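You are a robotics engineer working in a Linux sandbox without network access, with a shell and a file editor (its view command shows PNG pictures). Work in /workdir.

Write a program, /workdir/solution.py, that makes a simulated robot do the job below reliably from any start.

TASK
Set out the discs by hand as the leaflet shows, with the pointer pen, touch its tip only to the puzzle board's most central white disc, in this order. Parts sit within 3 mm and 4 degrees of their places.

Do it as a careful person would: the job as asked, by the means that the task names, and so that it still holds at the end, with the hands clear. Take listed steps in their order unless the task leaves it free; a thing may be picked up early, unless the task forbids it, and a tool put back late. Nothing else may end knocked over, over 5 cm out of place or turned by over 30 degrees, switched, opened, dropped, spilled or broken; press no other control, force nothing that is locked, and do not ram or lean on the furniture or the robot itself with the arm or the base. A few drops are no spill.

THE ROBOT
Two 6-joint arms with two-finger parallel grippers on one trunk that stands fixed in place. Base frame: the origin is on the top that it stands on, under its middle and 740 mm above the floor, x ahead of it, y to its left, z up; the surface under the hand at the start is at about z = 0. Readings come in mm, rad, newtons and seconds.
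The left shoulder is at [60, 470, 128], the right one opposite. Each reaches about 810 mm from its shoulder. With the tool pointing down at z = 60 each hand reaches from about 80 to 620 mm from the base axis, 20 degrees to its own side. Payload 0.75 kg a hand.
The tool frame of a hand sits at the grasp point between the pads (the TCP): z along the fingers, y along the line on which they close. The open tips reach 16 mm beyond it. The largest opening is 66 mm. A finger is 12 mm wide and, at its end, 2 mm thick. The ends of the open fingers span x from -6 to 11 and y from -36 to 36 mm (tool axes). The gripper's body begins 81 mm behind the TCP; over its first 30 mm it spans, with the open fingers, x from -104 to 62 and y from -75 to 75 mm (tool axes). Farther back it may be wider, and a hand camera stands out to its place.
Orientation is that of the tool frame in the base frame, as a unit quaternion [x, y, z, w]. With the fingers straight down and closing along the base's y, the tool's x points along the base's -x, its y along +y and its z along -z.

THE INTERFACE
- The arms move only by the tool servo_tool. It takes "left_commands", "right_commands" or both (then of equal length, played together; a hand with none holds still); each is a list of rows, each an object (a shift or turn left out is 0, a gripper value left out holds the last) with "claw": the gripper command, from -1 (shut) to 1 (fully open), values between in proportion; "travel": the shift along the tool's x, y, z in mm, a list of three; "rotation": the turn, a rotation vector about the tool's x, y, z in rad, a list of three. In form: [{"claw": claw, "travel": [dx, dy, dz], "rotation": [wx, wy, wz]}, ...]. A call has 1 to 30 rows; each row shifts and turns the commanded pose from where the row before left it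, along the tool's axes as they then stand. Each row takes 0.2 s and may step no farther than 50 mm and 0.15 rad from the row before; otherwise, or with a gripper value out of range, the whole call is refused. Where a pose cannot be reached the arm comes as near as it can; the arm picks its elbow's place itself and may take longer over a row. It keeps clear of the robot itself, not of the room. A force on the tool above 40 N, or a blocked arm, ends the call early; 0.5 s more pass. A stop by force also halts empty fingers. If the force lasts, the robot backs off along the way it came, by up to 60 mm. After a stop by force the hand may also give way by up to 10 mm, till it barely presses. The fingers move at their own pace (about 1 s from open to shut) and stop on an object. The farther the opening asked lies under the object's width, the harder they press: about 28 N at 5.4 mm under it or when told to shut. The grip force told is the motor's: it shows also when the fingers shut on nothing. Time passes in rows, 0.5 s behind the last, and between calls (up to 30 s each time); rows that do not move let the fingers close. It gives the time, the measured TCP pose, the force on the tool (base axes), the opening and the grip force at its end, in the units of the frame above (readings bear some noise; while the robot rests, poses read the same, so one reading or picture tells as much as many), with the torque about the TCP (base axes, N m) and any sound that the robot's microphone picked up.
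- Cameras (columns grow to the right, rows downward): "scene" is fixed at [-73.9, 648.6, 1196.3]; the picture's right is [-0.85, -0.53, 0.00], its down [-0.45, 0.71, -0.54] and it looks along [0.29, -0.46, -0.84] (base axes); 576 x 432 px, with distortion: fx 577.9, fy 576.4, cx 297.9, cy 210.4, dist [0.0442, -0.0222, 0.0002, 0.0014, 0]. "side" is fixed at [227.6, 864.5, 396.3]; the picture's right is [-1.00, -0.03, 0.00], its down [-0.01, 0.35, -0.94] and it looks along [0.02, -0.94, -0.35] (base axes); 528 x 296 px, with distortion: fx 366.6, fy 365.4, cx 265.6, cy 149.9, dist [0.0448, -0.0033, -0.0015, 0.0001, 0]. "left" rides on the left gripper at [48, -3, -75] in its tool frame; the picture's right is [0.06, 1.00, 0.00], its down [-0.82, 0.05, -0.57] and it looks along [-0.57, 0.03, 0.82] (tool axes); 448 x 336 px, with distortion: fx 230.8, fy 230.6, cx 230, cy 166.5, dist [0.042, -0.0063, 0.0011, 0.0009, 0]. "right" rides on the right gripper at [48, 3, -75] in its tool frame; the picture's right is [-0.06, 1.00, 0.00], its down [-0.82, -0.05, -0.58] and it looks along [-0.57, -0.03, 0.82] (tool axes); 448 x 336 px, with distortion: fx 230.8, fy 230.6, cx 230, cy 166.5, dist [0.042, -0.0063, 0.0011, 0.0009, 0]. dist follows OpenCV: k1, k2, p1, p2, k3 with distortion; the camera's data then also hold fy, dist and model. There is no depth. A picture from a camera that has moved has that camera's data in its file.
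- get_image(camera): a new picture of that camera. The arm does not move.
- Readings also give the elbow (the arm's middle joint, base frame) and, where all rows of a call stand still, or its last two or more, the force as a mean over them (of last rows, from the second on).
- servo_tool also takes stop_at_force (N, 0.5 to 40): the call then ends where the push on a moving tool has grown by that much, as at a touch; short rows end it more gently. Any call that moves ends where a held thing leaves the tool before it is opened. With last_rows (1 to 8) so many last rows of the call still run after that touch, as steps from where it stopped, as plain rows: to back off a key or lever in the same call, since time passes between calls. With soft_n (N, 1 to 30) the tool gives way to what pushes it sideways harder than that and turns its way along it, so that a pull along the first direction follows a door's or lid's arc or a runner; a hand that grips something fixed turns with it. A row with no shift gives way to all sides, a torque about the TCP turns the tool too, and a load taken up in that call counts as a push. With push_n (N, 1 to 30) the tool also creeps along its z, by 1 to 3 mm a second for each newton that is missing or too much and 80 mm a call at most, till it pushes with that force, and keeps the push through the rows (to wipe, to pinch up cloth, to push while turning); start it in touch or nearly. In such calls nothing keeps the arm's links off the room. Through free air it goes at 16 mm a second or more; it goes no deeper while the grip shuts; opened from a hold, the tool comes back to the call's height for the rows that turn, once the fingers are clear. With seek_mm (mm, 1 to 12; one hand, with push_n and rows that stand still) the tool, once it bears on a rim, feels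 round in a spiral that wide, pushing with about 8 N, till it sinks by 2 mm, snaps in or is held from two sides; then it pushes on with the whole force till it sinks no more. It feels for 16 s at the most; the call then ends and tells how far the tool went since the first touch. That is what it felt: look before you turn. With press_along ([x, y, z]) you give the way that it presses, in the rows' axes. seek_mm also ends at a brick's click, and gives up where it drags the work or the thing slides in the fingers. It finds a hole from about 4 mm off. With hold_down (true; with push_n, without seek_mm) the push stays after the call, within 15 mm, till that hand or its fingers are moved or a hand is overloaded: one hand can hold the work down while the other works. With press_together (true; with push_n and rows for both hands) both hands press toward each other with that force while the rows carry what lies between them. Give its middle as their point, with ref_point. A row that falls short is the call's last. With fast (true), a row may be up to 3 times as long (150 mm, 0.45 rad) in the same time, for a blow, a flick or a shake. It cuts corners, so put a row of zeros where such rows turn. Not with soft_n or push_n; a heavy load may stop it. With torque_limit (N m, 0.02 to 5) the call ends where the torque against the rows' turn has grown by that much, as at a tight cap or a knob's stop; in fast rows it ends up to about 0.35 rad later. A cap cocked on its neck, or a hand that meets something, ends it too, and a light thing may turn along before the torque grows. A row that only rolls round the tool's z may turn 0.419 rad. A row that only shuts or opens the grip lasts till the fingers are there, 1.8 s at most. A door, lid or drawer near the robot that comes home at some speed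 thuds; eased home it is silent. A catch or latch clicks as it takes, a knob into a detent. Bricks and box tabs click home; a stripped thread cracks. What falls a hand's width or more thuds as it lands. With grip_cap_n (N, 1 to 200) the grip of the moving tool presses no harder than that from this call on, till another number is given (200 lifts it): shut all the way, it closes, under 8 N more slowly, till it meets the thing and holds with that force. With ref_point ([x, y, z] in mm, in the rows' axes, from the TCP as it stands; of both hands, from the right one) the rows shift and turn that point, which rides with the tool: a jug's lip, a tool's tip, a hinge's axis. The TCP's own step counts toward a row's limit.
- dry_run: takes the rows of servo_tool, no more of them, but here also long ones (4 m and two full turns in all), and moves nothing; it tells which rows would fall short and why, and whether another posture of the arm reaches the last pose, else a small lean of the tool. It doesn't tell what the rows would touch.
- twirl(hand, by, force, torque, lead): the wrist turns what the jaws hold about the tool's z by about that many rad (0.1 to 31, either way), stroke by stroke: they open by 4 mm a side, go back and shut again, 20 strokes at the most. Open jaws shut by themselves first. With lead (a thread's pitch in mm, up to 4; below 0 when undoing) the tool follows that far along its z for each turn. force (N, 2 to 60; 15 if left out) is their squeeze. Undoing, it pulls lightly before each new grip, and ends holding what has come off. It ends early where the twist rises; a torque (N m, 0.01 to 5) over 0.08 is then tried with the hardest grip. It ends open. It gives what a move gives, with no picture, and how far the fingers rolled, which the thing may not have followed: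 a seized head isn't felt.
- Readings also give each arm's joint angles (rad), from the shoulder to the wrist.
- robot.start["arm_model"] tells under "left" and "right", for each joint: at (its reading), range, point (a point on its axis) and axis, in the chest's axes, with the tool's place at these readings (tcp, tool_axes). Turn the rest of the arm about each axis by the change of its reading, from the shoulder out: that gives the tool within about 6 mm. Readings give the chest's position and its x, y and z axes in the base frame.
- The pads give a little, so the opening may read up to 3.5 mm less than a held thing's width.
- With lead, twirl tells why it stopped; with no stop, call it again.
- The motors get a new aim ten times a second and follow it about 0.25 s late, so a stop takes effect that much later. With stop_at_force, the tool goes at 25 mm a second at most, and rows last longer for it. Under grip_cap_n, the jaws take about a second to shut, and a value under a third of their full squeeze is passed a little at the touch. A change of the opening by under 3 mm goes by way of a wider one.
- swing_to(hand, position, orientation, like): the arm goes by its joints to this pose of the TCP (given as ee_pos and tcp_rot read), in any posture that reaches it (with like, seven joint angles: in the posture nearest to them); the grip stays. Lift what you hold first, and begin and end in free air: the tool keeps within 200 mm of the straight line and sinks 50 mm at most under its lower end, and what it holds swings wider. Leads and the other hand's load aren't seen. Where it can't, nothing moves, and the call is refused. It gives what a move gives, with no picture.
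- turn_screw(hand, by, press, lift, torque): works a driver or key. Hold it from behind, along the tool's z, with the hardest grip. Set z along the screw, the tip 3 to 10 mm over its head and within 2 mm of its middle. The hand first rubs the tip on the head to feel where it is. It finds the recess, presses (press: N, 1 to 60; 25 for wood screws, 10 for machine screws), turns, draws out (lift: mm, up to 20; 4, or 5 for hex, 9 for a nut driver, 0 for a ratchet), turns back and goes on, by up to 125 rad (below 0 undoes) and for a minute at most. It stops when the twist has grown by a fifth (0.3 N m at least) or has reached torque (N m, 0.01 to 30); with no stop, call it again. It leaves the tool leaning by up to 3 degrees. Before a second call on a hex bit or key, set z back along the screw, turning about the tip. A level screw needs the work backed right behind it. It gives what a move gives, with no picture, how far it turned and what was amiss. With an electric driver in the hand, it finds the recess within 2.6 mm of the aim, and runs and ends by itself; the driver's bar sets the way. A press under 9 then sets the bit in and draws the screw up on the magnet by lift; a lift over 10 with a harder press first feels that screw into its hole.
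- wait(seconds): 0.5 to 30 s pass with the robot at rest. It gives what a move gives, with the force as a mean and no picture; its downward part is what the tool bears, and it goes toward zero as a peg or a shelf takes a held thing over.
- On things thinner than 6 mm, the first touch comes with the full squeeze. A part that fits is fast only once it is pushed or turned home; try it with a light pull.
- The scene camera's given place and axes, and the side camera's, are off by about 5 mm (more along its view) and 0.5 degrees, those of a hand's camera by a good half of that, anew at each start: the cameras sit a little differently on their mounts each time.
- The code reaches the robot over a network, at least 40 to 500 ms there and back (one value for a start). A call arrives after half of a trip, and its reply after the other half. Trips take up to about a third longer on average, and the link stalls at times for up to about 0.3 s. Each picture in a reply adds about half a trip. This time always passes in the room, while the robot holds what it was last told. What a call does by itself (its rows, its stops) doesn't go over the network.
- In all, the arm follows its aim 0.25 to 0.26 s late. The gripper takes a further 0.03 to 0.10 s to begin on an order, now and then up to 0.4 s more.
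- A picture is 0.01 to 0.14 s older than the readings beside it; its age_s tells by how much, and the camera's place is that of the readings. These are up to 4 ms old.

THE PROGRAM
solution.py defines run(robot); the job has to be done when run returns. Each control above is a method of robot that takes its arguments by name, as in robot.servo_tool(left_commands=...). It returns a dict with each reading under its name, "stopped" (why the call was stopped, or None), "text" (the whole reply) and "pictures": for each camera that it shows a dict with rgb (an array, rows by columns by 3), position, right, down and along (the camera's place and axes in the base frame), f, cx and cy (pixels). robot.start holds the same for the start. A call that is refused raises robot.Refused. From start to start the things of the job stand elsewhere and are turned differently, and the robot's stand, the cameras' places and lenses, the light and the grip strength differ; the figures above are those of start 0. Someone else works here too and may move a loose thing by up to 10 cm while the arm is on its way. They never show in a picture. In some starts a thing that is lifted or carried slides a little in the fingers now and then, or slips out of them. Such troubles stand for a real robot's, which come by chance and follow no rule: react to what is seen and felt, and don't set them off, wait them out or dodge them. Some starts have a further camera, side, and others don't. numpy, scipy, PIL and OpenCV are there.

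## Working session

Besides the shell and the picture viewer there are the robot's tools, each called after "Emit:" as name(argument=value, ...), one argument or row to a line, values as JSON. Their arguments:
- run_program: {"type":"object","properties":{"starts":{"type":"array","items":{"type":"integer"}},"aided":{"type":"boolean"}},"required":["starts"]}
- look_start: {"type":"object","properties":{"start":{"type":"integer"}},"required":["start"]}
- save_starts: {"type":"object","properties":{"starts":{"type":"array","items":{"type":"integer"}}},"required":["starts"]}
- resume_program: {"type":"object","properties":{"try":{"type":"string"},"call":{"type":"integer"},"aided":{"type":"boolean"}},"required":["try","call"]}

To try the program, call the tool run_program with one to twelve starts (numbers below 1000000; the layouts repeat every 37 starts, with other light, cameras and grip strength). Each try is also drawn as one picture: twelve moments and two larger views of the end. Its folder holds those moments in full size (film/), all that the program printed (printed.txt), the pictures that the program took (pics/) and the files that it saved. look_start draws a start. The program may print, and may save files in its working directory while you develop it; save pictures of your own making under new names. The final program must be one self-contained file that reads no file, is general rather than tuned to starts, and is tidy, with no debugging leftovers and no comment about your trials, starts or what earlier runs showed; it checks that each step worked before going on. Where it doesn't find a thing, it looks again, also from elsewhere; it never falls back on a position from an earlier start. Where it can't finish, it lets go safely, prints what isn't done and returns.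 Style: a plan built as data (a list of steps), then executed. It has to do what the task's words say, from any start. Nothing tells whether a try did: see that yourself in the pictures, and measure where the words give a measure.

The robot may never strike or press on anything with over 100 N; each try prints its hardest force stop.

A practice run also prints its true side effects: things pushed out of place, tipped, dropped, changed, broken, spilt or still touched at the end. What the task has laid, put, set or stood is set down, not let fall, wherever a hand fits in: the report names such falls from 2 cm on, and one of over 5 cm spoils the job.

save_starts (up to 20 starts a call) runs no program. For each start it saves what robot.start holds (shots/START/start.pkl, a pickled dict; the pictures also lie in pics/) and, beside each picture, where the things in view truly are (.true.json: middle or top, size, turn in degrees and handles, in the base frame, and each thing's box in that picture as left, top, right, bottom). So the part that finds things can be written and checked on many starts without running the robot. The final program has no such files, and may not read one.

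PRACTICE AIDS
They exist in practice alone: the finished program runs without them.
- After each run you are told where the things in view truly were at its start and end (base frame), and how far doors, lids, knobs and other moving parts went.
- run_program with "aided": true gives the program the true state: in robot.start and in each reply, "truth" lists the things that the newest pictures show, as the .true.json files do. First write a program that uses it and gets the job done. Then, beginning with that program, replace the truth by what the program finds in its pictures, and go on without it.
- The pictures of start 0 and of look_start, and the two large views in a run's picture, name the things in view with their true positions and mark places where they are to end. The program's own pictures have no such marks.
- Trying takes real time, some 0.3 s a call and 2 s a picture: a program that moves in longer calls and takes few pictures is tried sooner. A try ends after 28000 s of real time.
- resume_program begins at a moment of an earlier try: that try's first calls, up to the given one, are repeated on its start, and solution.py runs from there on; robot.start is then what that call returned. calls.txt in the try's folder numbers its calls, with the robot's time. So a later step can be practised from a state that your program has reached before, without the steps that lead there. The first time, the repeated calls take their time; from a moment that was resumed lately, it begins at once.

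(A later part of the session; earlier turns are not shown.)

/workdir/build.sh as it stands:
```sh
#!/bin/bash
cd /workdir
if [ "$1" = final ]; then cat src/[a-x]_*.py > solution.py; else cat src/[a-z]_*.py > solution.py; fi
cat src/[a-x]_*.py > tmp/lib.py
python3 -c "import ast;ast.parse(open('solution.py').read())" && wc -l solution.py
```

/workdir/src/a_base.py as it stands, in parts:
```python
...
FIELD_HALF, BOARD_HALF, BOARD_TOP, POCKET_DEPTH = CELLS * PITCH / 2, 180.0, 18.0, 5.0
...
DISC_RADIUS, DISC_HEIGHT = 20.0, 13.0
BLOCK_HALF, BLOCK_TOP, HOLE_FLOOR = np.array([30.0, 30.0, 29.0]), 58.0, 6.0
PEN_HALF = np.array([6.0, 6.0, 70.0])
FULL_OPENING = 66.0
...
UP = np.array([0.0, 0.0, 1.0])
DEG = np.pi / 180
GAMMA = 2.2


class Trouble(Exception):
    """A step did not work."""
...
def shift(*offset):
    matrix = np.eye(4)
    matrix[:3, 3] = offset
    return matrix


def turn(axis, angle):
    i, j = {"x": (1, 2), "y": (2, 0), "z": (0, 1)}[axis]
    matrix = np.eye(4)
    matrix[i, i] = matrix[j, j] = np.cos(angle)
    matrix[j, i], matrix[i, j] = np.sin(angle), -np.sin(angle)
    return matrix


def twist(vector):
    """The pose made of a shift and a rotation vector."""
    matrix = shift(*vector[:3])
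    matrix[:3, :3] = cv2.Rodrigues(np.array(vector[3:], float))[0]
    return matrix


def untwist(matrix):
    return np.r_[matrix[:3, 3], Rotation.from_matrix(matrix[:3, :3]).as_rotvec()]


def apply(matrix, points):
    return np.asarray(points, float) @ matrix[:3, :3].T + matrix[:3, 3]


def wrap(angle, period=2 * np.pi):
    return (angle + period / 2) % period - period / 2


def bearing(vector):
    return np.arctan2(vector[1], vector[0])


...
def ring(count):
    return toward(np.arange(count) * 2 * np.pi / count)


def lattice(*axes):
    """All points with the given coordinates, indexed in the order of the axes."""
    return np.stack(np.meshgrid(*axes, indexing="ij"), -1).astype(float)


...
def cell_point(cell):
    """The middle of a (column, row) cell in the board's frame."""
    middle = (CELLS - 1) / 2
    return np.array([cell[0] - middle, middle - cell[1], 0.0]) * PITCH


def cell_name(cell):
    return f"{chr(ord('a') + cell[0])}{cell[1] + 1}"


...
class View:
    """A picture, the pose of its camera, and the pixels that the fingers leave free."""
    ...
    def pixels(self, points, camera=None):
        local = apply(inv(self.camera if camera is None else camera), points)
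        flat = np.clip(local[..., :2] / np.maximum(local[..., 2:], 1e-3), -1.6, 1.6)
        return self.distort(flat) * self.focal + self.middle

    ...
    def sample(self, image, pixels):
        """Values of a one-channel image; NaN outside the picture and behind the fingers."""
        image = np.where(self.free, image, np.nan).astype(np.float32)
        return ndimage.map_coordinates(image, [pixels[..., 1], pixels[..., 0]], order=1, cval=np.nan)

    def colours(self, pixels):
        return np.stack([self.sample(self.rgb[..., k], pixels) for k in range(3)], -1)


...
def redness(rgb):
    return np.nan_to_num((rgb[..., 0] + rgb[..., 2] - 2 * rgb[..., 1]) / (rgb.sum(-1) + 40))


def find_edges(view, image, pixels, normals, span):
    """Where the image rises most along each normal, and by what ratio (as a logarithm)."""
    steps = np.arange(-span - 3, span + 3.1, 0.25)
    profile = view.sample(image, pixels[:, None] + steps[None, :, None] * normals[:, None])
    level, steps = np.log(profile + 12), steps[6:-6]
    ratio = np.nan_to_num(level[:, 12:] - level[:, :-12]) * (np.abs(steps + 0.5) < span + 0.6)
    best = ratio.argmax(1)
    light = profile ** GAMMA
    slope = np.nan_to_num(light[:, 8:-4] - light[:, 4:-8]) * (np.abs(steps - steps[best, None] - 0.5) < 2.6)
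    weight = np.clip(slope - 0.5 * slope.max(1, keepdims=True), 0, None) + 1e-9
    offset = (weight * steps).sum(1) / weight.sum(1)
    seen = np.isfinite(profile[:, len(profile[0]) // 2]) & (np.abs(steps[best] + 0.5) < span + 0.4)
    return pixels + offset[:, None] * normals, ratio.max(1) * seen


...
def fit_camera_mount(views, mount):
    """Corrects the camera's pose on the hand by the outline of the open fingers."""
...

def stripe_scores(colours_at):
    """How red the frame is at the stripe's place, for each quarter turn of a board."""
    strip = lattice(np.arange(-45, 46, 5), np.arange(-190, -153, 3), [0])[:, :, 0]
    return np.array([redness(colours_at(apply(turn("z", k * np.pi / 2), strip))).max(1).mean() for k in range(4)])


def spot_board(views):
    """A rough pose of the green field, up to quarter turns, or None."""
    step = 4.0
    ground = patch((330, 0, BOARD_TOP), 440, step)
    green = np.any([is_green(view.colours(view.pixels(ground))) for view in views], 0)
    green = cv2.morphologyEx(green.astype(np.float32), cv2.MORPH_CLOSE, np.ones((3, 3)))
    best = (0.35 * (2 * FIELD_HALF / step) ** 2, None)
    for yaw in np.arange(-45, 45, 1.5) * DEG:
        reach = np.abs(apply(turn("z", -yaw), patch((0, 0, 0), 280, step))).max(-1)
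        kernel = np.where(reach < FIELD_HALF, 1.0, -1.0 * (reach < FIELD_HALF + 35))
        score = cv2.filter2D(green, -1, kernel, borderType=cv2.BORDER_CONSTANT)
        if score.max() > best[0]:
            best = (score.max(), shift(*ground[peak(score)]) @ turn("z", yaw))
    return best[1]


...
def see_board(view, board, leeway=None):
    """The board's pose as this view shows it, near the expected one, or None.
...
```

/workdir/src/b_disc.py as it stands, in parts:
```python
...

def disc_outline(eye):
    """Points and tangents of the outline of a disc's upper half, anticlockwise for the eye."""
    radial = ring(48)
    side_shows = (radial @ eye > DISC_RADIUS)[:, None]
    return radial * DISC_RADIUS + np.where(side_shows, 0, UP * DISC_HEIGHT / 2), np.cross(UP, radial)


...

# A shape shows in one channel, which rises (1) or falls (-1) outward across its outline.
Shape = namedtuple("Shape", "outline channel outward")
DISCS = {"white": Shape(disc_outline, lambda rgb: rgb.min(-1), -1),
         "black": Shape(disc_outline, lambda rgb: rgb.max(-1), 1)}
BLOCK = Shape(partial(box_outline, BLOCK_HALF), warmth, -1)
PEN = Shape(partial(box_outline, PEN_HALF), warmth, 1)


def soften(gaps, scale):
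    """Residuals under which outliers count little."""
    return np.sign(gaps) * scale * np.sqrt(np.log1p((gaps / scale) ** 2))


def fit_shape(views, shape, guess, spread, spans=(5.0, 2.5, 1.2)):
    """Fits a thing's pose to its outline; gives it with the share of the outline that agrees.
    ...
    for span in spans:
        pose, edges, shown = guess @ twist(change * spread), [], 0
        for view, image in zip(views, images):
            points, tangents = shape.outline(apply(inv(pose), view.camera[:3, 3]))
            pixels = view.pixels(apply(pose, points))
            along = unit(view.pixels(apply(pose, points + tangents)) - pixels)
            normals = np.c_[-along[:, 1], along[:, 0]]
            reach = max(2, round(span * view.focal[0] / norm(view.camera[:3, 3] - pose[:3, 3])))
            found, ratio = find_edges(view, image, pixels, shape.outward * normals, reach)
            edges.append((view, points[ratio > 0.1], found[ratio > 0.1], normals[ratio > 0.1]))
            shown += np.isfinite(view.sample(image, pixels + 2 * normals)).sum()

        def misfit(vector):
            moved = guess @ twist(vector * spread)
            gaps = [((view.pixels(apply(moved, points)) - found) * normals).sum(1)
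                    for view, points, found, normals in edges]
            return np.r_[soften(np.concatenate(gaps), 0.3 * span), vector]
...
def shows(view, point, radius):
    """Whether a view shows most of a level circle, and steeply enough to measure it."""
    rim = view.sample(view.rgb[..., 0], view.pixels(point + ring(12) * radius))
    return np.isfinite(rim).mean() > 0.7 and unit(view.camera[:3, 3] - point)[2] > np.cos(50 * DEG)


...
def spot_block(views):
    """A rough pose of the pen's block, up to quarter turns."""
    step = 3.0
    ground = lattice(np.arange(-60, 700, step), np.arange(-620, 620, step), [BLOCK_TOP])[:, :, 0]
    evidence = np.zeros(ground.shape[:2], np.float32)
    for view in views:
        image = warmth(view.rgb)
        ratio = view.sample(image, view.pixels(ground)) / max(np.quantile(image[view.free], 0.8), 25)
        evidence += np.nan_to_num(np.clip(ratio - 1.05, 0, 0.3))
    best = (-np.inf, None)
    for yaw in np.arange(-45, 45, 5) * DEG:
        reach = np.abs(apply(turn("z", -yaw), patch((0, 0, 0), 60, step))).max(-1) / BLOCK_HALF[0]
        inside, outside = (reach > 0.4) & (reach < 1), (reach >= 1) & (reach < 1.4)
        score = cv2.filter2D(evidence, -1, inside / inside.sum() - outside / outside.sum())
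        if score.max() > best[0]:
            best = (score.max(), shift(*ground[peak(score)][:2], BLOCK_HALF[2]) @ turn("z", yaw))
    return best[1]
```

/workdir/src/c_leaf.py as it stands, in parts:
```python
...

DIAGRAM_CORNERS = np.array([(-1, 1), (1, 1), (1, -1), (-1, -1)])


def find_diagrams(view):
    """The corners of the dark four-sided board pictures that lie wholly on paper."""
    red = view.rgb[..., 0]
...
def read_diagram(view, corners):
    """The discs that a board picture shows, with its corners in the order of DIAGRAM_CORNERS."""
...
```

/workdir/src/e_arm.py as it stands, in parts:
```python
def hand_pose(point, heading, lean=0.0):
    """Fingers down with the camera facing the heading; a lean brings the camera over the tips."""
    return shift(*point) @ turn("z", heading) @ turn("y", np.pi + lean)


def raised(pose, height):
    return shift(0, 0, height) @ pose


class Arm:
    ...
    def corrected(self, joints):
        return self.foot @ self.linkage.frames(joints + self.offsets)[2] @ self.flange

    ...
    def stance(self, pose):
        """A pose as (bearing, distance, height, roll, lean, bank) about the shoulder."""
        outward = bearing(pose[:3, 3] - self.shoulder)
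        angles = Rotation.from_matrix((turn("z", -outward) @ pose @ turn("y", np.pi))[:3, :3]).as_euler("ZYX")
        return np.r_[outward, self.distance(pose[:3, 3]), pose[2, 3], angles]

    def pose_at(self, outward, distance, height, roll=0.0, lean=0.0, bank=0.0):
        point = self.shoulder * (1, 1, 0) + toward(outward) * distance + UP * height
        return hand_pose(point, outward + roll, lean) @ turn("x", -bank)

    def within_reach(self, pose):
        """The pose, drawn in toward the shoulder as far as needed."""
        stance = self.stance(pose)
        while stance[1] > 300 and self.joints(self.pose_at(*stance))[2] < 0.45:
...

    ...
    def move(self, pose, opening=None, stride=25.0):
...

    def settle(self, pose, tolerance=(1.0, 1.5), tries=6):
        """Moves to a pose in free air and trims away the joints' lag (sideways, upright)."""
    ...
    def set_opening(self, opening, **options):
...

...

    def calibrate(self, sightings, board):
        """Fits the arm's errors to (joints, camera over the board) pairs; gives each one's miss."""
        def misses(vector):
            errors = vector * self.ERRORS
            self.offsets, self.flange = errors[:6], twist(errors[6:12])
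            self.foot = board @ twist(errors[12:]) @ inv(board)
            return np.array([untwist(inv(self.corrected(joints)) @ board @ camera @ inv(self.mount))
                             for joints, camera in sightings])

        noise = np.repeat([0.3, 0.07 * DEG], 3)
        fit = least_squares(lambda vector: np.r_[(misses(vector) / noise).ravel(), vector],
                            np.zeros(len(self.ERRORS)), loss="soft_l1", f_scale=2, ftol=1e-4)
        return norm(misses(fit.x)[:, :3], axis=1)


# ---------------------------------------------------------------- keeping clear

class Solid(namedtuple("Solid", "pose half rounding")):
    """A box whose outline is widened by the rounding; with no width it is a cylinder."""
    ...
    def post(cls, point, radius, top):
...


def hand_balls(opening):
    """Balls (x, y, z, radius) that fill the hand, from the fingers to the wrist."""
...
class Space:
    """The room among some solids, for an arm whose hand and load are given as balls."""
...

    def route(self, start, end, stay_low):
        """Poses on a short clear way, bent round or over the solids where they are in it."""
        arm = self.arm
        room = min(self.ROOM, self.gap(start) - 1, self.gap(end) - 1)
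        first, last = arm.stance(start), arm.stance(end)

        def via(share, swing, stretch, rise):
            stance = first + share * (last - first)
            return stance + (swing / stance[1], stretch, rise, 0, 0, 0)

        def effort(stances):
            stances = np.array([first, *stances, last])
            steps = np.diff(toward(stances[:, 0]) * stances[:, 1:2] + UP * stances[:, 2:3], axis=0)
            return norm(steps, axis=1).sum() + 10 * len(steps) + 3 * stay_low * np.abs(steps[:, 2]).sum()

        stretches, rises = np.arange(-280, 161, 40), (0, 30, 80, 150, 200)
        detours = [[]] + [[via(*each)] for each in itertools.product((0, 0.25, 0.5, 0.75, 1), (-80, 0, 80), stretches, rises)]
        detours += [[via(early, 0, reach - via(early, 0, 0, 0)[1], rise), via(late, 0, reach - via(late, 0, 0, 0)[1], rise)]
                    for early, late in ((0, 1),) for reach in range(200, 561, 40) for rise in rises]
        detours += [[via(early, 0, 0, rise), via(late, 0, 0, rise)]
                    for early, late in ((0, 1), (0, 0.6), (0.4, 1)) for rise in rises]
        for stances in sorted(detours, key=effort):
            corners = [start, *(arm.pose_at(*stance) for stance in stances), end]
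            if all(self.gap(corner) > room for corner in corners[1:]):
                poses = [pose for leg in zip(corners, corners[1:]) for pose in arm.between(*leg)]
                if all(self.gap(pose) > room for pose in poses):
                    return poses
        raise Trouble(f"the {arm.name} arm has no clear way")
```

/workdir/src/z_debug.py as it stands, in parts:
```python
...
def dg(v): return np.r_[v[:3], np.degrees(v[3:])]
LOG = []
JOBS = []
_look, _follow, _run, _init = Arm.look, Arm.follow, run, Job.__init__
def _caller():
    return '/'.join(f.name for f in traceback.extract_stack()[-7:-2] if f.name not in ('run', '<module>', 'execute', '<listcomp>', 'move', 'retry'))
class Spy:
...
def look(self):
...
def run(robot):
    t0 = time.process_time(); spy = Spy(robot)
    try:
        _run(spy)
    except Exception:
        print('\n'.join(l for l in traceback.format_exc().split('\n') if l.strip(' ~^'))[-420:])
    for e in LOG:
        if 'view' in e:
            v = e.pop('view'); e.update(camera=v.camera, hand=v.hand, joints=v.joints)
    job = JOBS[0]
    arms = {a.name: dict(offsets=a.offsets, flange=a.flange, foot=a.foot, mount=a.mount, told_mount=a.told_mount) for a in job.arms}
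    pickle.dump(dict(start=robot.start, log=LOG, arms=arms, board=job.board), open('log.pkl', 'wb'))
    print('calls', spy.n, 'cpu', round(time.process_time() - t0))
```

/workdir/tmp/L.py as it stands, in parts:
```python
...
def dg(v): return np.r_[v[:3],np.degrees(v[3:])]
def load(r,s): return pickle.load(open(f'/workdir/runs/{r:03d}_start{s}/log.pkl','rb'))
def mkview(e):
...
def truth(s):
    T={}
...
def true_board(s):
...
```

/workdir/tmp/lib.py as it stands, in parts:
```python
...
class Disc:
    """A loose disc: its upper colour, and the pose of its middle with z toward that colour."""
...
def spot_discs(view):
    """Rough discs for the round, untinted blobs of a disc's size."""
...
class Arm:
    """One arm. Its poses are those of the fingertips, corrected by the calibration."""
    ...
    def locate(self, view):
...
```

```bash
cd /workdir; python3 - <<'E'
p='/workdir/src/a_base.py';s=open(p).read()
s=s.replace("GAMMA = 2.2\n","").replace("def find_edges(view, image, pixels, normals, span):","def find_edges(view, image, pixels, normals, span, gamma=2.2):").replace("profile ** GAMMA","profile ** gamma")
open(p,'w').write(s)
p='/workdir/src/b_disc.py';s=open(p).read()
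s=s.replace('''def disc_outline(eye):''','''def disc_outline(radius, eye):''').replace("(radial @ eye > DISC_RADIUS)","(radial @ eye > radius)").replace("return radial * DISC_RADIUS + np","return radial * radius + np")
s=s.replace(s[s.index("# A shape shows"):s.index("def soften")],'''# A shape shows in one channel, which rises (1) or falls (-1) outward across its outline.
# The shaded, rounded rim makes a white disc look a little smaller than it is.
Shape = namedtuple("Shape", "outline channel outward gamma")
DISCS = {"white": Shape(partial(disc_outline, DISC_RADIUS - 0.3), lambda rgb: rgb.min(-1), -1, 1.0),
         "black": Shape(partial(disc_outline, DISC_RADIUS), lambda rgb: rgb.max(-1), 1, 2.2)}
BLOCK = Shape(partial(box_outline, BLOCK_HALF), warmth, -1, 1.0)
PEN = Shape(partial(box_outline, PEN_HALF), warmth, 1, 1.0)


''').replace("shape.outward * normals, reach)","shape.outward * normals, reach, shape.gamma)")
s=s.replace('''        ratio = view.sample(image, view.pixels(ground)) / max(np.quantile(image[view.free], 0.8), 25)
        evidence += np.nan_to_num(np.clip(ratio - 1.05, 0, 0.3))
''','''        top, foot = (view.sample(image, view.pixels(ground + UP * height)) for height in (BLOCK_TOP, 5))
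        table = max(np.quantile(image[view.free], 0.8), 25)
        evidence += np.nan_to_num(np.clip(np.minimum(top, foot) / table - 1.05, 0, 0.2))
''').replace("np.arange(-620, 620, step), [BLOCK_TOP])","np.arange(-620, 620, step), [0])")
open(p,'w').write(s)
p='/workdir/src/c_leaf.py';s=open(p).read()
s=s.replace('''DIAGRAM_CORNERS = np.array([(-1, 1), (1, 1), (1, -1), (-1, -1)])
''','''DIAGRAM_CORNERS = np.array([(-1, 1), (1, 1), (1, -1), (-1, -1)])
# The sheet's frame lies in the middle of its foot, with y up the sheet; the plan view is square.
SHEET_SLOPE, SHEET_WIDTH, SHEET_LENGTH = 60 * DEG, 420.0, 305.0
PLAN_VIEW_CORNERS = np.c_[DIAGRAM_CORNERS * 52 + (101, 70), np.zeros(4)]
''')
s+='''

def fit_sheet(view, corners):
    """The sheet's pose if these corners are those of its plan view, else None."""
    def pose(vector):
        return shift(*vector[:2], 0) @ turn("z", vector[2]) @ turn("x", SHEET_SLOPE)

    def misfit(vector):
        return (view.pixels(apply(pose(vector), PLAN_VIEW_CORNERS)) - view.pixels(corners, np.eye(4))).ravel()

    guess = np.r_[apply(view.camera, 350 * corners.mean(0))[:2], -np.pi / 2]
    fit = least_squares(misfit, guess, x_scale=[1, 1, 0.01])
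    return pose(fit.x) if np.abs(fit.fun).max() < 2 else None
'''
open(p,'w').write(s)
E
./build.sh; python3 - <<'E'
exec(open('/workdir/tmp/L.py').read())
for s in (1,25,33,35):
    D=load(8,s);W=true_board(s)@inv(D['board']);T=truth(s)
    def err(p,name):
        p=apply(W,p);t=min([t for t in T if t['name']==name],key=lambda t:norm(p-t['centre']));return p-t['centre'],t
    V=[mkview(e) for e in D['log'] if e['kind']=='look' and e['arm']=='right'][8:]
    b=spot_block(V);U=[u for u in V if shows(u,b[:3,3],30)]
    P,q=fit_shape(U,BLOCK,b,(8,8,1,0,0,.3),(10,5,2.5));e,t=err(P[:3,3],'pen block')
    print(s,'block',err(b[:3,3],'pen block')[0],e,round(q,2),np.degrees(wrap(bearing((W@P)[:3,0])-t['yaw']*DEG,np.pi/2)).round(1))
    Q,q=fit_shape(U,PEN,P@shift(0,0,47),(3,3,1,.04,.04,.03),(6,3,1.5));print('  pen',err(Q[:3,3],'pointer pen')[0],round(q,2),dg(untwist(inv(P)@Q)))
    class R:pass
    for h in ('left','right'):
        r=R();r.start=D['start'];arm=Arm(r,h);arm.__dict__.update(D['arms'][h])
        for k,e in enumerate([e for e in D['log'] if e['kind']=='look' and e['arm']==h]):
            v=mkview(e);arm.locate(v)
            for c in find_diagrams(v):
                rd=read_diagram(v,c)
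                if rd:
                    S=fit_sheet(v,rd[1]);print('   ',h,k,''.join(cell_name(a)+b[0] for a,b in rd[0]),None if S is None else (apply(W,S[:3,3]),round(np.degrees(bearing(S[:3,0])))))
E
```

```text
919 solution.py
1 block [-16.8   0.7   0. ] [ 0.9 -0.3 -0.6] 0.69 1.2
  pen [ 4.   4.2 -0.6] 0.3 [ 1.1 -0.5 47.   1.3  0.2  0.1]
    left 1 b2wc2bc3wc4bd3bd4be4b (array([537.1, 156. ,   0. ]), -95)
    left 7 b2wc2bc3wc4bd3bd4be4b (array([537.3, 156.2,   0. ]), -95)
    right 1 b2wc2bc3wc4bd3bd4be4b (array([536.8, 157. ,   0. ]), -94)
    right 7 b2wc2bc3wc4bd3bd4be4b (array([537. , 157.4,   0. ]), -94)
25 block [-0.2  0.3  0. ] [ 1.7 -1.2 -0.2] 0.87 -0.0
  pen [-0.8  2.2  0.4] 0.57 [-1.4 -1.  47.6  1.6 -0.9 -0.6]
    left 1 b2wc2bc3wc4bd3bd4be4b None
    left 7 b2wc2bc3wc4bd3bd4be4b (array([594.4, -17.4,   0. ]), -96)
    right 1 b2wc2bc3wc4bd3bd4be4b (array([593.4, -16.4,   0. ]), -95)
    right 7 b2wc2bc3wc4bd3bd4be4b None
33 block [-8.9 -0.8  0. ] [-1.5  0.9 -0.6] 0.88 -0.1
  pen [-3.3  2.1 -0.7] 0.5 [-2.6 -3.  46.9  0.9  0.  -0.7]
    left 1 b2wc2bc3wc4bd3bd4be4b (array([559. , 148.7,   0. ]), -90)
    left 1 b2wc2bc3wc4bd3bd4be4b None
    left 7 b2wc2bc3wc4bd3bd4be4b (array([559.4, 148.6,   0. ]), -90)
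    right 1 b2wc2bc3wc4bd3bd4be4b (array([558.2, 149.5,   0. ]), -89)
    right 7 b2wc2bc3wc4bd3bd4be4b None
    right 7 b2wc2bc3wc4bd3bd4be4b (array([558.1, 149.6,   0. ]), -89)
35 block [-0.   1.7  0. ] [-0.9 -0.3 -0.4] 0.82 -1.0
  pen [-1.1  1.7  0.8] 0.7 [-1.4 -3.  48.1  1.7 -1.6 -1.4]
    left 1 b2wc2bc3wc4bd3bd4be4b (array([ 462.1, -106.4,    0. ]), -94)
    left 1 b2wc2bc3wc4bd3bd4be4b None
    left 7 b2wc2bc3wc4bd3bd4be4b (array([ 463.6, -107.4,    0. ]), -94)
    right 1 b2wc2bc3wc4bd3bd4be4b None
    right 1 b2wc2bc3wc4bd3bd4be4b (array([ 462.1, -105.8,    0. ]), -94)
    right 7 b2wc2bc3wc4bd3bd4be4b None
```

```bash
cd /workdir; cat > src/f_job.py <<'E'


# ---------------------------------------------------------------- what lies where

class Table:
    """What is known of the table, and the looks and journeys of the arms over it."""

    # Views about the board's middle: beyond it, beside it, height, roll and lean (in degrees).
    BOARD_VIEWS = ((-250, 0, 230, 0, 10), (-90, 0, 200, 50, 0), (-70, -50, 100, 85, 8), (-90, 0, 80, 0, -8),
                   (-60, 50, 100, -85, 0), (30, 0, 95, -160, 22), (-40, 0, 130, -60, 15), (-170, -40, 210, 30, -5))
    # Views over an arm's half of the table: degrees toward the middle, distance, height and lean.
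    SURVEY_VIEWS = ((78, 370, 220, 15), (54, 390, 220, 15), (30, 400, 220, 15), (6, 380, 220, 15),
                    (10, 200, 225, 24), (55, 190, 225, 24), (100, 190, 225, 24))

    def __init__(self, robot):
        self.robot = robot
        self.arms = [Arm(robot, "left"), Arm(robot, "right")]
        self.board = self.sheet = self.block = None
        self.board_views = []
        self.pattern, self.filled, self.discs = {}, set(), []

    def cell_pose(self, cell):
        """The pose of a disc that sits in this cell's pocket."""
        return self.board @ shift(*cell_point(cell) + UP * (DISC_HEIGHT / 2 - POCKET_DEPTH))

    def over_board(self, point, border=0.0):
        return np.abs(apply(inv(self.board), point)[:2]).max() < BOARD_HALF + border

    def nearest_arm(self, point):
        return min(self.arms, key=lambda arm: arm.distance(point))

    def space(self, arm, balls, without=()):
        stand = np.mean([each.shoulder - each.linkage.shoulder for each in self.arms], 0)
        solids = {"table": Solid(np.eye(4), (2000, 2000, 0), 0), "mast foot": Solid.post(stand, 50, 70),
                  "mast": Solid(shift(*stand + 50 * UP) @ turn("y", -20 * DEG), (0, 0, 600), 30)}
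        for each, (radius, top) in itertools.product(self.arms, ((95, 20), (72, 80), (56, 160))):
            solids[each, top] = Solid.post(each.shoulder, radius, top)
        if self.board is not None:
            solids["board"] = Solid(raised(self.board, -BOARD_TOP), (BOARD_HALF, BOARD_HALF, BOARD_TOP), 0)
        if self.sheet is not None:
            half = np.array([SHEET_WIDTH / 2, SHEET_LENGTH / 2, 50])
            solids["leaflet"] = Solid(self.sheet @ shift(0, half[1], -half[2]), half + 10, 0)
        if self.block is not None:
            solids["block"] = Solid(self.block, BLOCK_HALF + 3, 0)
            solids["pen"] = Solid.post(self.block[:3, 3], 20, HOLE_FLOOR + 2 * PEN_HALF[2] + 8)
        solids.update({disc: Solid(disc.pose, (0, 0, DISC_HEIGHT / 2), DISC_RADIUS) for disc in self.discs})
        solids.update({cell: Solid(self.cell_pose(cell), (0, 0, DISC_HEIGHT / 2), DISC_RADIUS) for cell in self.filled})
        return Space(arm, balls, [solid for name, solid in solids.items() if name not in without])

    def travel(self, arm, pose, opening=None, load=None, without=()):
        """Takes a hand to a pose by a clear way; with a load (balls in the hand's frame) it stays low."""
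        balls = hand_balls(opening or arm.opening)
        space = self.space(arm, balls if load is None else np.r_[balls, load], without)
        arm.trim = np.zeros(3)
        arm.follow(space.route(arm.goal, pose, load is not None), opening)

    def park(self, arm):
        rest = arm.pose_at(-arm.side * 5 * DEG, 210, 240, 0, 20 * DEG)
        if norm((arm.goal - rest)[:3, 3]) > 30:
            self.travel(arm, rest)

    def make_way(self, arm):
        for other in self.arms:
            if other is not arm:
                self.park(other)

    def look_from(self, arm, pose):
        self.travel(arm, arm.within_reach(pose), FULL_OPENING)
        return arm.look()

    def find_board(self):
        """Finds the board roughly, and its red stripe, with the fixed cameras."""
        self.make_way(None)
        views = []
        for name in ("scene", "side"):
            if name in self.robot.start["pictures"]:
                views.append(View(self.robot.get_image(camera=name)["pictures"][name]))
                field = spot_board(views)
                if field is not None:
                    self.board = field @ turn("z", stripe_side(views, field) * np.pi / 2)
                    return
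        raise Trouble("the board is not to be seen")

    def calibrate(self, arm):
        self.make_way(arm)
        outward, distance = arm.stance(self.board)[:2]
        views = [self.look_from(arm, arm.pose_at(outward + arm.side * beside / distance, distance + beyond, height,
                                                 arm.side * roll * DEG, lean * DEG))
                 for beyond, beside, height, roll, lean in self.BOARD_VIEWS]
        arm.calibrate(views, self.board)
        self.board_views += views

    def read_leaflet(self):
        """Takes the pattern from two agreeing pictures, with more looks where these are lacking."""
        def more_views():
            for arm, heading in itertools.product(self.arms, (0, 25, -25)):
                self.make_way(arm)
                yield self.look_from(arm, hand_pose(self.board[:3, 3] + (-30, 0, 180), heading * DEG, -8 * DEG))

        votes = Counter()
        for view in itertools.chain(self.board_views, more_views()):
            for pattern, corners in filter(None, (read_diagram(view, each) for each in find_diagrams(view))):
                sheet = fit_sheet(view, corners)
                self.sheet = self.sheet if sheet is None else sheet
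                votes[pattern] += 1
                if sheet is not None and votes[pattern] > 1:
                    self.pattern = dict(pattern)
                    return
        raise Trouble("the leaflet's plan view is not to be read")

    def note_discs(self, views):
        """Brings the list of loose discs in line with what these views show."""
        seated = [self.cell_pose(cell)[:3, 3] for cell in self.filled]
        found, unseen = [], []
        for disc in self.discs + [spot for view in views for spot in spot_discs(view)]:
            showing = [view for view in views if shows(view, disc.at, DISC_RADIUS + 2)]
            if not showing and disc in self.discs:
                unseen.append(disc)
            elif showing and all(norm(disc.at - point) > 25 for point in seated + [each.at for each in found]):
                pose, quality = self.fit_disc(showing, disc)
                if quality > 0.7:
                    found.append(Disc(disc.colour, pose))
        self.discs = found + [disc for disc in unseen if all(norm(disc.at - each.at) > 35 for each in found)]

    def fit_disc(self, views, disc):
        if not self.over_board(disc.at, DISC_RADIUS):
            return fit_shape(views, DISCS[disc.colour], shift(*disc.at[:2], DISC_HEIGHT / 2), (8, 8, 0.5, 0, 0, 0))
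        guess = shift(*disc.at[:2], BOARD_TOP + (DISC_HEIGHT - POCKET_DEPTH) / 2)
        return fit_shape(views, DISCS[disc.colour], guess, (8, 8, 3, 0.2, 0.2, 0), (8, 4, 2, 1.2))

    def note_block(self, views):
        guess = spot_block(views)
        showing = [view for view in views if shows(view, guess[:3, 3], BLOCK_HALF[0])]
        if showing:
            pose, quality = fit_shape(showing, BLOCK, guess, (10, 10, 0.5, 0, 0, 0.4), (10, 5, 2.5))
            if quality > 0.5:
                self.block = pose

    def survey(self, arm):
        self.make_way(arm)
        views = [self.look_from(arm, arm.pose_at(-arm.side * inward * DEG, distance, height, 0, lean * DEG))
                 for inward, distance, height, lean in self.SURVEY_VIEWS]
        self.note_discs(views)
        self.note_block(views)


# ---------------------------------------------------------------- the job

class Job(Table):
    PICK_OPENING, HOLD_OPENING, RELEASE_OPENING = 58.0, 28.0, 48.0
    HOVER = 36.0
    ENTRY_TILT, RELEASE_TILT = 13 * DEG, 4 * DEG

    def grip_pose(self, disc, heading, lean):
        """Holds a disc by the ends of the pads, so that its lower part is free to enter a pocket."""
        height = max(disc.at[2] + 1.0, (BOARD_TOP + 5.5) * self.over_board(disc.at)) + 4 * abs(np.sin(lean))
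        return hand_pose((*disc.at[:2], height), heading, lean) @ shift(0, 0, 4)

    def entry_pose(self, cell, heading, tilt, ahead=0.0, height=0.0):
        """A disc's pose, dipped by the tilt along the heading, with its underside over a pocket."""
        mouth = apply(self.board, cell_point(cell))
        return (shift(*mouth) @ turn("z", heading) @ shift(ahead * np.sign(tilt), 0, height) @ turn("y", tilt)
                @ shift(0, 0, DISC_HEIGHT / 2))

    def plan_transfer(self, arm, disc, cell):
        """The easiest (strain, lean, heading to pick, heading to place, tilt) from a disc to a cell."""
        support = "board" if self.over_board(disc.at) else "table"
        at_disc = self.space(arm, hand_balls(self.PICK_OPENING), (disc, support, "table"))
        at_cell = self.space(arm, hand_balls(self.RELEASE_OPENING), (disc, "board", "table"))
        rolls = np.arange(-165, 166, 15) * DEG
        to_disc, to_cell = arm.stance(disc.pose)[0], arm.stance(self.cell_pose(cell))[0]
        plans = []
        for lean in np.array([-20, -10, 0, 10, 20, 28, 35]) * DEG:
            held = hand_pose((0, 0, 1), 0, lean) @ shift(0, 0, 4)
            picks = [(at_disc.strain([self.grip_pose(disc, to_disc + roll, lean)], self.HOVER), to_disc + roll)
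                     for roll in rolls]
            places = [(at_cell.strain([self.entry_pose(cell, to_cell + roll, sign * tilt) @ held
                                       for tilt in (self.ENTRY_TILT, self.RELEASE_TILT)], self.HOVER),
                       to_cell + roll, sign)
                      for roll in rolls for sign in (1, -1) if lean + sign * self.ENTRY_TILT > -25 * DEG]
            pick, place = min(picks), min(places)
            plans.append((pick[0] + place[0] + 12 * lean ** 2, lean, pick[1], *place[1:]))
        return min(plans)

    def choose_disc(self, cell):
        """The disc for this cell under the sharing-out that asks least reach of the arms."""
        colour = self.pattern[cell]
        cells = [each for each in self.pattern if self.pattern[each] == colour and each not in self.filled]
        discs = [disc for disc in self.discs if disc.colour == colour]
        if not discs:
            raise Trouble(f"no loose {colour} disc is to be seen")
        cells = sorted(cells, key=lambda each: each != cell)[:len(discs)]

        def effort(disc, target):
            return (norm(disc.at - target) > 30) * (self.nearest_arm(disc.at).distance(target) ** 2
                                                    + 10 * norm(disc.at - target))

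        efforts = [[effort(disc, self.cell_pose(each)[:3, 3]) for disc in discs] for each in cells]
        return discs[linear_sum_assignment(efforts)[1][0]]

    def pick(self, arm, disc, heading, lean):
        self.travel(arm, raised(self.grip_pose(disc, heading, lean), self.HOVER), self.PICK_OPENING)
        pose, quality = self.fit_disc([arm.look()], disc)
        note('see', pose[:3, 3] - disc.at, quality)
        if quality < 0.6:
            raise Trouble("the disc is no longer where it lay")
        grip = self.grip_pose(Disc(disc.colour, pose), heading, lean)
        arm.settle(raised(grip, 18), (2.0, 3.0))
        arm.settle(raised(grip, 6), (1.2, 1.5))
        arm.settle(grip, (1.5, 0.8), 4)
        arm.set_opening(self.HOLD_OPENING)
        note('grip', (arm.pose - grip)[:3, 3], arm.opening)
        self.discs.remove(disc)
        self.check_hold(arm, 2 * DISC_RADIUS)
        held = inv(arm.pose) @ pose @ turn("z", heading)
        arm.move(raised(grip, self.HOVER), stride=12)
        return held

    def check_hold(self, arm, width):
        if not width - 4.5 < arm.opening < width + 2.5:
            raise Trouble("the fingers hold nothing")

    def place(self, arm, colour, held, cell, heading, sign):
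        def hand(tilt, ahead, height):
            return self.entry_pose(cell, heading, sign * tilt, ahead, height) @ inv(held)

        load = np.c_[apply(held, ring(8) * 14), [7] * 8]
        self.travel(arm, hand(self.ENTRY_TILT, -3.5, self.HOVER), load=load)
        view = arm.look()
        self.check_hold(arm, 2 * DISC_RADIUS)
        seen = see_board(view, self.board)
        note('board', None if seen is None else dg(untwist(inv(self.board) @ seen)))
        pose, quality = fit_shape([view], DISCS[colour], view.hand @ held, (6, 0.5, 3, 0.02, 0.2, 0))
        note('held', dg(untwist(inv(view.hand @ held) @ pose))[:5], quality)
        held = inv(view.hand) @ pose
        arm.settle(hand(self.ENTRY_TILT, -3.5, 18), (1.5, 3.0))
        arm.settle(hand(self.ENTRY_TILT, -3.5, 8), (0.8, 1.5))
        arm.follow([hand(self.ENTRY_TILT, -3.5, height) for height in np.linspace(6, -6, 6)])
        note('down', dg(untwist(inv(self.entry_pose(cell, heading, 0)) @ arm.pose @ held))[:5])
        arm.follow([hand(self.ENTRY_TILT, ahead, -6) for ahead in np.linspace(-2, 4, 5)])
        note('fwd', dg(untwist(inv(self.entry_pose(cell, heading, 0)) @ arm.pose @ held))[:5])
        arm.follow([hand(tilt, 3, -9) for tilt in np.linspace(self.ENTRY_TILT, self.RELEASE_TILT, 5)])
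        note('level', dg(untwist(inv(self.entry_pose(cell, heading, 0)) @ arm.pose @ held))[:5])
        arm.follow([arm.pose])
        arm.set_opening(self.RELEASE_OPENING)
        arm.move(raised(arm.goal, self.HOVER + 6), stride=10)
        view = arm.look()
        pose, quality = self.fit_disc([view], Disc(colour, self.cell_pose(cell)))
        note('seat', (inv(self.cell_pose(cell)) @ pose)[:3, 3], np.degrees(np.arccos(pose[2, 2])), quality)
        self.filled.add(cell)

    def set_disc(self, cell):
        disc = self.choose_disc(cell)
        arm = self.nearest_arm(disc.at)
        strain, lean, pick_heading, place_heading, sign = self.plan_transfer(arm, disc, cell)
        note('\n' + cell_name(cell), arm.name, strain, np.degrees([lean, pick_heading - arm.stance(disc.pose)[0], place_heading - arm.stance(self.cell_pose(cell))[0]]), sign, round(arm.distance(self.cell_pose(cell)[:3, 3])))
        if strain == np.inf:
            raise Trouble("no arm can take the disc there")
        self.make_way(arm)
        held = self.pick(arm, disc, pick_heading, lean)
        self.place(arm, disc.colour, held, cell, place_heading, sign)


def run(robot):
    job = Job(robot)
    job.find_board()
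    for arm in job.arms:
        job.calibrate(arm)
        job.survey(arm)
    job.read_leaflet()
    note(len(job.discs), job.block is not None)
    for cell in sorted(job.pattern, key=lambda cell: job.pattern[cell] != "white"):
        try:
            job.set_disc(cell)
        except Trouble as t:
            print(t)
E
python3 - <<'E'
p='/workdir/src/e_arm.py';s=open(p).read()
s=s.replace(s[s.index("    def calibrate(self, sightings, board):"):s.index("# ---------------------------------------------------------------- keeping clear")],'''    def calibrate(self, views, board):
        """Fits the camera's mount and the arm's errors to views of the board between open fingers."""
        mount = fit_camera_mount(views, self.told_mount)
        if mount is None:
            raise Trouble(f"the {self.name} camera does not show its fingers")
        self.mount, sightings = mount, []
        for view in views:
            self.locate(view)
            seen = see_board(view, board, leeway=8)
            if seen is not None:
                sightings.append((view.joints, board @ inv(seen) @ view.hand))
        if len(sightings) < 5:
            raise Trouble(f"the {self.name} camera does not show the board's grid")

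        def misses(vector):
            errors = vector * self.ERRORS
            self.offsets, self.flange = errors[:6], twist(errors[6:12])
            self.foot = board @ twist(errors[12:]) @ inv(board)
            return np.array([untwist(inv(self.corrected(joints)) @ hand) for joints, hand in sightings])

        noise = np.repeat([0.3, 0.07 * DEG], 3)
        fit = least_squares(lambda vector: np.r_[(misses(vector) / noise).ravel(), vector],
                            np.zeros(len(self.ERRORS)), loss="soft_l1", f_scale=2, ftol=1e-4)
        agreeing = (norm(misses(fit.x)[:, :3], axis=1) < 1.2).sum() >= max(5, len(sightings) - 1)
        misses(fit.x * agreeing)
        self.goal = self.corrected(self.linkage.joints(self.command))
        if not agreeing:
            raise Trouble(f"the {self.name} camera's views of the board disagree")
        for view in views:
            self.locate(view)


''')
s=s.replace('''    def route(self, start, end, stay_low):''','''    def strain(self, poses, lift):
        """How cramped, stretched and twisted the arm is at these poses and so far above them."""
        poses = poses + [raised(pose, lift) for pose in poses]
        gap = min(map(self.gap, poses))
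        if gap < -1:
            return np.inf
        joints = np.array([self.arm.joints(pose) for pose in poses])
        margin = min(map(self.arm.linkage.margin, joints))
        return ((max(14 - gap, 0) / 4) ** 2 + 30 * max(0.25 - margin, 0) ** 2 + 20 * max(0.8 - joints[:, 2].min(), 0) ** 2
                + 0.3 * np.abs(joints[:, [3, 5]]).max(0).sum())

    def route(self, start, end, stay_low):''')
open(p,'w').write(s)
p='/workdir/src/a_base.py';s=open(p).read()
s=s.replace(s[s.index("def stripe_scores"):s.index("def spot_board")],'''def stripe_side(views, field):
    """The quarter turns of the field's frame that bring its -y side to the red stripe."""
    strip = lattice(np.arange(-45, 46, 5), np.arange(-190, -153, 3), [0])[:, :, 0]
    sides = [apply(field @ turn("z", k * np.pi / 2), strip) for k in range(4)]
    return np.argmax([sum(redness(view.colours(view.pixels(side))).max(1).mean() for view in views) for side in sides])


''')
open(p,'w').write(s)
p='/workdir/src/z_debug.py';s=open(p).read()
s=s.replace("LOG = []\n","""LOG = []
NOTES = []
def note(*a):
    NOTES.append(' '.join(f'{x:.2f}' if isinstance(x, float) else '[' + ' '.join(f'{y:.1f}' for y in x) + ']' if isinstance(x, np.ndarray) else str(x) for x in a))
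""").replace("    print('calls'","    open('notes.txt', 'w').write(' | '.join(NOTES) + '\\n')\n    print('calls'")
open(p,'w').write(s)
E
./build.sh; cat > tmp/t5.py <<'E'
exec(open('/workdir/tmp/L.py').read())
def note(*a):pass
class R:pass
def mkjob(s):
    r=R();r.start=pickle.load(open(f'/workdir/shots/{s}/start.pkl','rb'));job=Job(r);job.board=true_board(s)
    for t in truth(s):
        if t['name']=='puzzle disc':job.discs.append(Disc('white' if t['tilt']>90 else 'black',shift(*t['centre'][:2],6.5)))
        if t['name']=='pen block':job.block=shift(*t['centre'])@turn('z',t['yaw']*DEG)
        if t['name']=='leaflet':job.sheet=shift(*t['centre'][:2],0)@turn('z',t['yaw']*DEG)@shift(0,-97,0)@turn('x',SHEET_SLOPE)
    job.pattern={(1,1):'white',(2,2):'white',(2,1):'black',(2,3):'black',(3,2):'black',(3,3):'black',(4,3):'black'}
    return job
if __name__=='__main__':
  for s in map(int,sys.argv[1:]):
    job=mkjob(s);out=[];t=time.time()
    for arm in job.arms:
        def follow(poses,opening=None,arm=arm):arm.goal=poses[-1];arm.path=poses
        arm.follow=follow;job.park(arm)
    for cell in job.pattern:
        disc=job.choose_disc(cell);arm=job.nearest_arm(disc.at)
        strain,lean,h1,h2,sign=job.plan_transfer(arm,disc,cell);z=0
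        try:
            job.make_way(arm);g=job.grip_pose(disc,h1,lean);job.travel(arm,raised(g,36),58)
            held=inv(g)@disc.pose@turn('z',h1);job.discs.remove(disc)
            job.travel(arm,job.entry_pose(cell,h2,sign*13*DEG,-3.5,36)@inv(held),40,load=np.c_[apply(held, ring(8) * 14), [7] * 8])
            z=max((p@held)[2,3] for p in arm.path)-6.5
        except Trouble as e:z=-1
        if disc in job.discs:job.discs.remove(disc)
        job.filled.add(cell);out.append(f"{arm.name[0]}{strain:.0f}/{lean/DEG:.0f}/{(h2-arm.stance(job.cell_pose(cell))[0])/DEG:.0f}{'+' if sign>0 else '-'}"+(f' Z{z:.0f}' if not 0<z<56 else ''))
    print(s,*out,f'{time.time()-t:.0f}s',sep='  ')
E
python3 tmp/t5.py 0 1 8 12 21 23 25 33 35
```

```text
1171 solution.py
0  l0/0/0+  r4/20/-165+  l0/-10/0+  l0/0/15+  r1/-10/0-  l0/0/15+  r0/0/0-  3s
1  l0/0/0+  r2/-10/0-  l0/0/0+  l0/10/15-  r0/-10/0-  l0/0/15-  r0/0/0-  3s
8  l0/0/0-  r0/0/0-  l1/0/15-  l0/0/30-  l0/-10/0-  r0/0/-15-  r0/0/0+  3s
12  l0/-10/0-  r0/0/0-  l6/20/-165+  l1/-10/15-  r2/20/0-  l4/20/-165+  r0/0/0-  3s
21  l0/0/0+  r5/28/-165+  l0/-10/0+  l0/0/0-  r2/20/-165+  l0/0/15+  r0/0/0-  3s
23  l0/0/0-  r2/20/-150+  l1/0/-75-  l0/0/15-  l0/0/0-  r1/0/0-  r0/0/0-  3s
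25  l0/0/0-  r0/-10/0-  l2/-10/0-  l0/0/15-  r0/0/0-  l1/-10/0-  r0/0/0+  3s
33  l0/0/0+  r3/20/165+  l1/0/-90+  l0/0/15-  l1/10/0-  r1/-10/-15-  r0/0/0-  3s
35  l0/0/0-  r0/0/0+  l2/10/120+  l0/0/30-  l2/-10/0-  r0/0/-15-  r1/10/0+ Z116  4s
```

Emit:
run_program(
  starts=[0,1],
  aided=true,
)

```text
start 0: the program ran to its end; ended at 446 s after 300 calls; force stops 0; side effects: none; picture: runs/009_start0/film.png
truly, at the start (base frame, mm): puzzle board middle [345.0, 80.0, 9.0], turned -90.0 degrees; puzzle disc middle [258.0, -141.0, 7.0], turned -87.0 degrees; puzzle disc middle [206.0, 313.0, 7.0], turned -112.0 degrees; puzzle disc middle [302.0, 349.0, 7.0], turned -98.0 degrees; puzzle disc middle [212.0, -381.0, 7.0], turned -52.0 degrees; puzzle disc middle [437.0, 331.0, 7.0], turned 118.0 degrees; puzzle disc middle [346.0, -178.0, 7.0], turned -39.0 degrees; puzzle disc middle [46.0, 270.0, 7.0], turned 135.0 degrees; pointer pen middle [336.0, -285.0, 76.0], turned -93.0 degrees; pen block middle [338.0, -280.0, 29.0], turned -93.0 degrees; leaflet middle [664.0, 116.0, 133.0], turned -92.0 degrees
truly, at the end (base frame, mm): puzzle board middle [340.0, 85.0, 9.0], turned -89.0 degrees; puzzle disc middle [367.0, 112.0, 19.0], turned 67.0 degrees; puzzle disc middle [313.0, 112.0, 19.0], turned -103.0 degrees; puzzle disc middle [419.0, 167.0, 19.0], turned -109.0 degrees; puzzle disc middle [315.0, 3.0, 19.0], turned -21.0 degrees; puzzle disc middle [421.0, 111.0, 21.0], turned 93.0 degrees; puzzle disc middle [371.0, 58.0, 21.0], turned -26.0 degrees; puzzle disc middle [319.0, 52.0, 22.0], turned -174.0 degrees; pointer pen middle [336.0, -285.0, 76.0], turned -93.0 degrees; pen block middle [338.0, -280.0, 29.0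], turned -93.0 degrees; leaflet middle [664.0, 116.0, 133.0], turned -92.0 degrees
calls 300 cpu 15

start 1: the program ran to its end; ended at 397 s after 256 calls; force stops 0; side effects: none; picture: runs/009_start1/film.png
truly, at the start (base frame, mm): puzzle board middle [302.0, 61.0, 9.0], turned -92.0 degrees; puzzle disc middle [204.0, -187.0, 7.0], turned -88.0 degrees; puzzle disc middle [73.0, 208.0, 7.0], turned -119.0 degrees; puzzle disc middle [251.0, 319.0, 7.0], turned -75.0 degrees; puzzle disc middle [358.0, -351.0, 7.0], turned 107.0 degrees; puzzle disc middle [337.0, 343.0, 7.0], turned 18.0 degrees; puzzle disc middle [341.0, -216.0, 7.0], turned -81.0 degrees; puzzle disc middle [185.0, 488.0, 7.0], turned -29.0 degrees; pointer pen middle [459.0, -271.0, 76.0], turned -92.0 degrees; pen block middle [461.0, -266.0, 29.0], turned -92.0 degrees; leaflet middle [634.0, 148.0, 133.0], turned -95.0 degrees
truly, at the end (base frame, mm): puzzle board middle [302.0, 61.0, 9.0], turned -92.0 degrees; puzzle disc middle [219.0, -16.0, 19.0], turned -82.0 degrees; puzzle disc middle [276.0, 89.0, 19.0], turned -77.0 degrees; puzzle disc middle [274.0, 36.0, 19.0], turned -92.0 degrees; puzzle disc middle [221.0, 44.0, 21.0], turned 127.0 degrees; puzzle disc middle [330.0, 87.0, 19.0], turned -9.0 degrees; puzzle disc middle [329.0, 33.0, 19.0], turned -89.0 degrees; puzzle disc middle [185.0, 488.0, 7.0], turned -29.0 degrees; pointer pen middle [459.0, -271.0, 76.0], turned -92.0 degrees; leaflet middle [634.0, 148.0, 133.0], turned -95.0 degrees; pen block middle [461.0, -266.0, 29.0], turned -92.0 degrees
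no loose black disc is to be seen
calls 256 cpu 14
```

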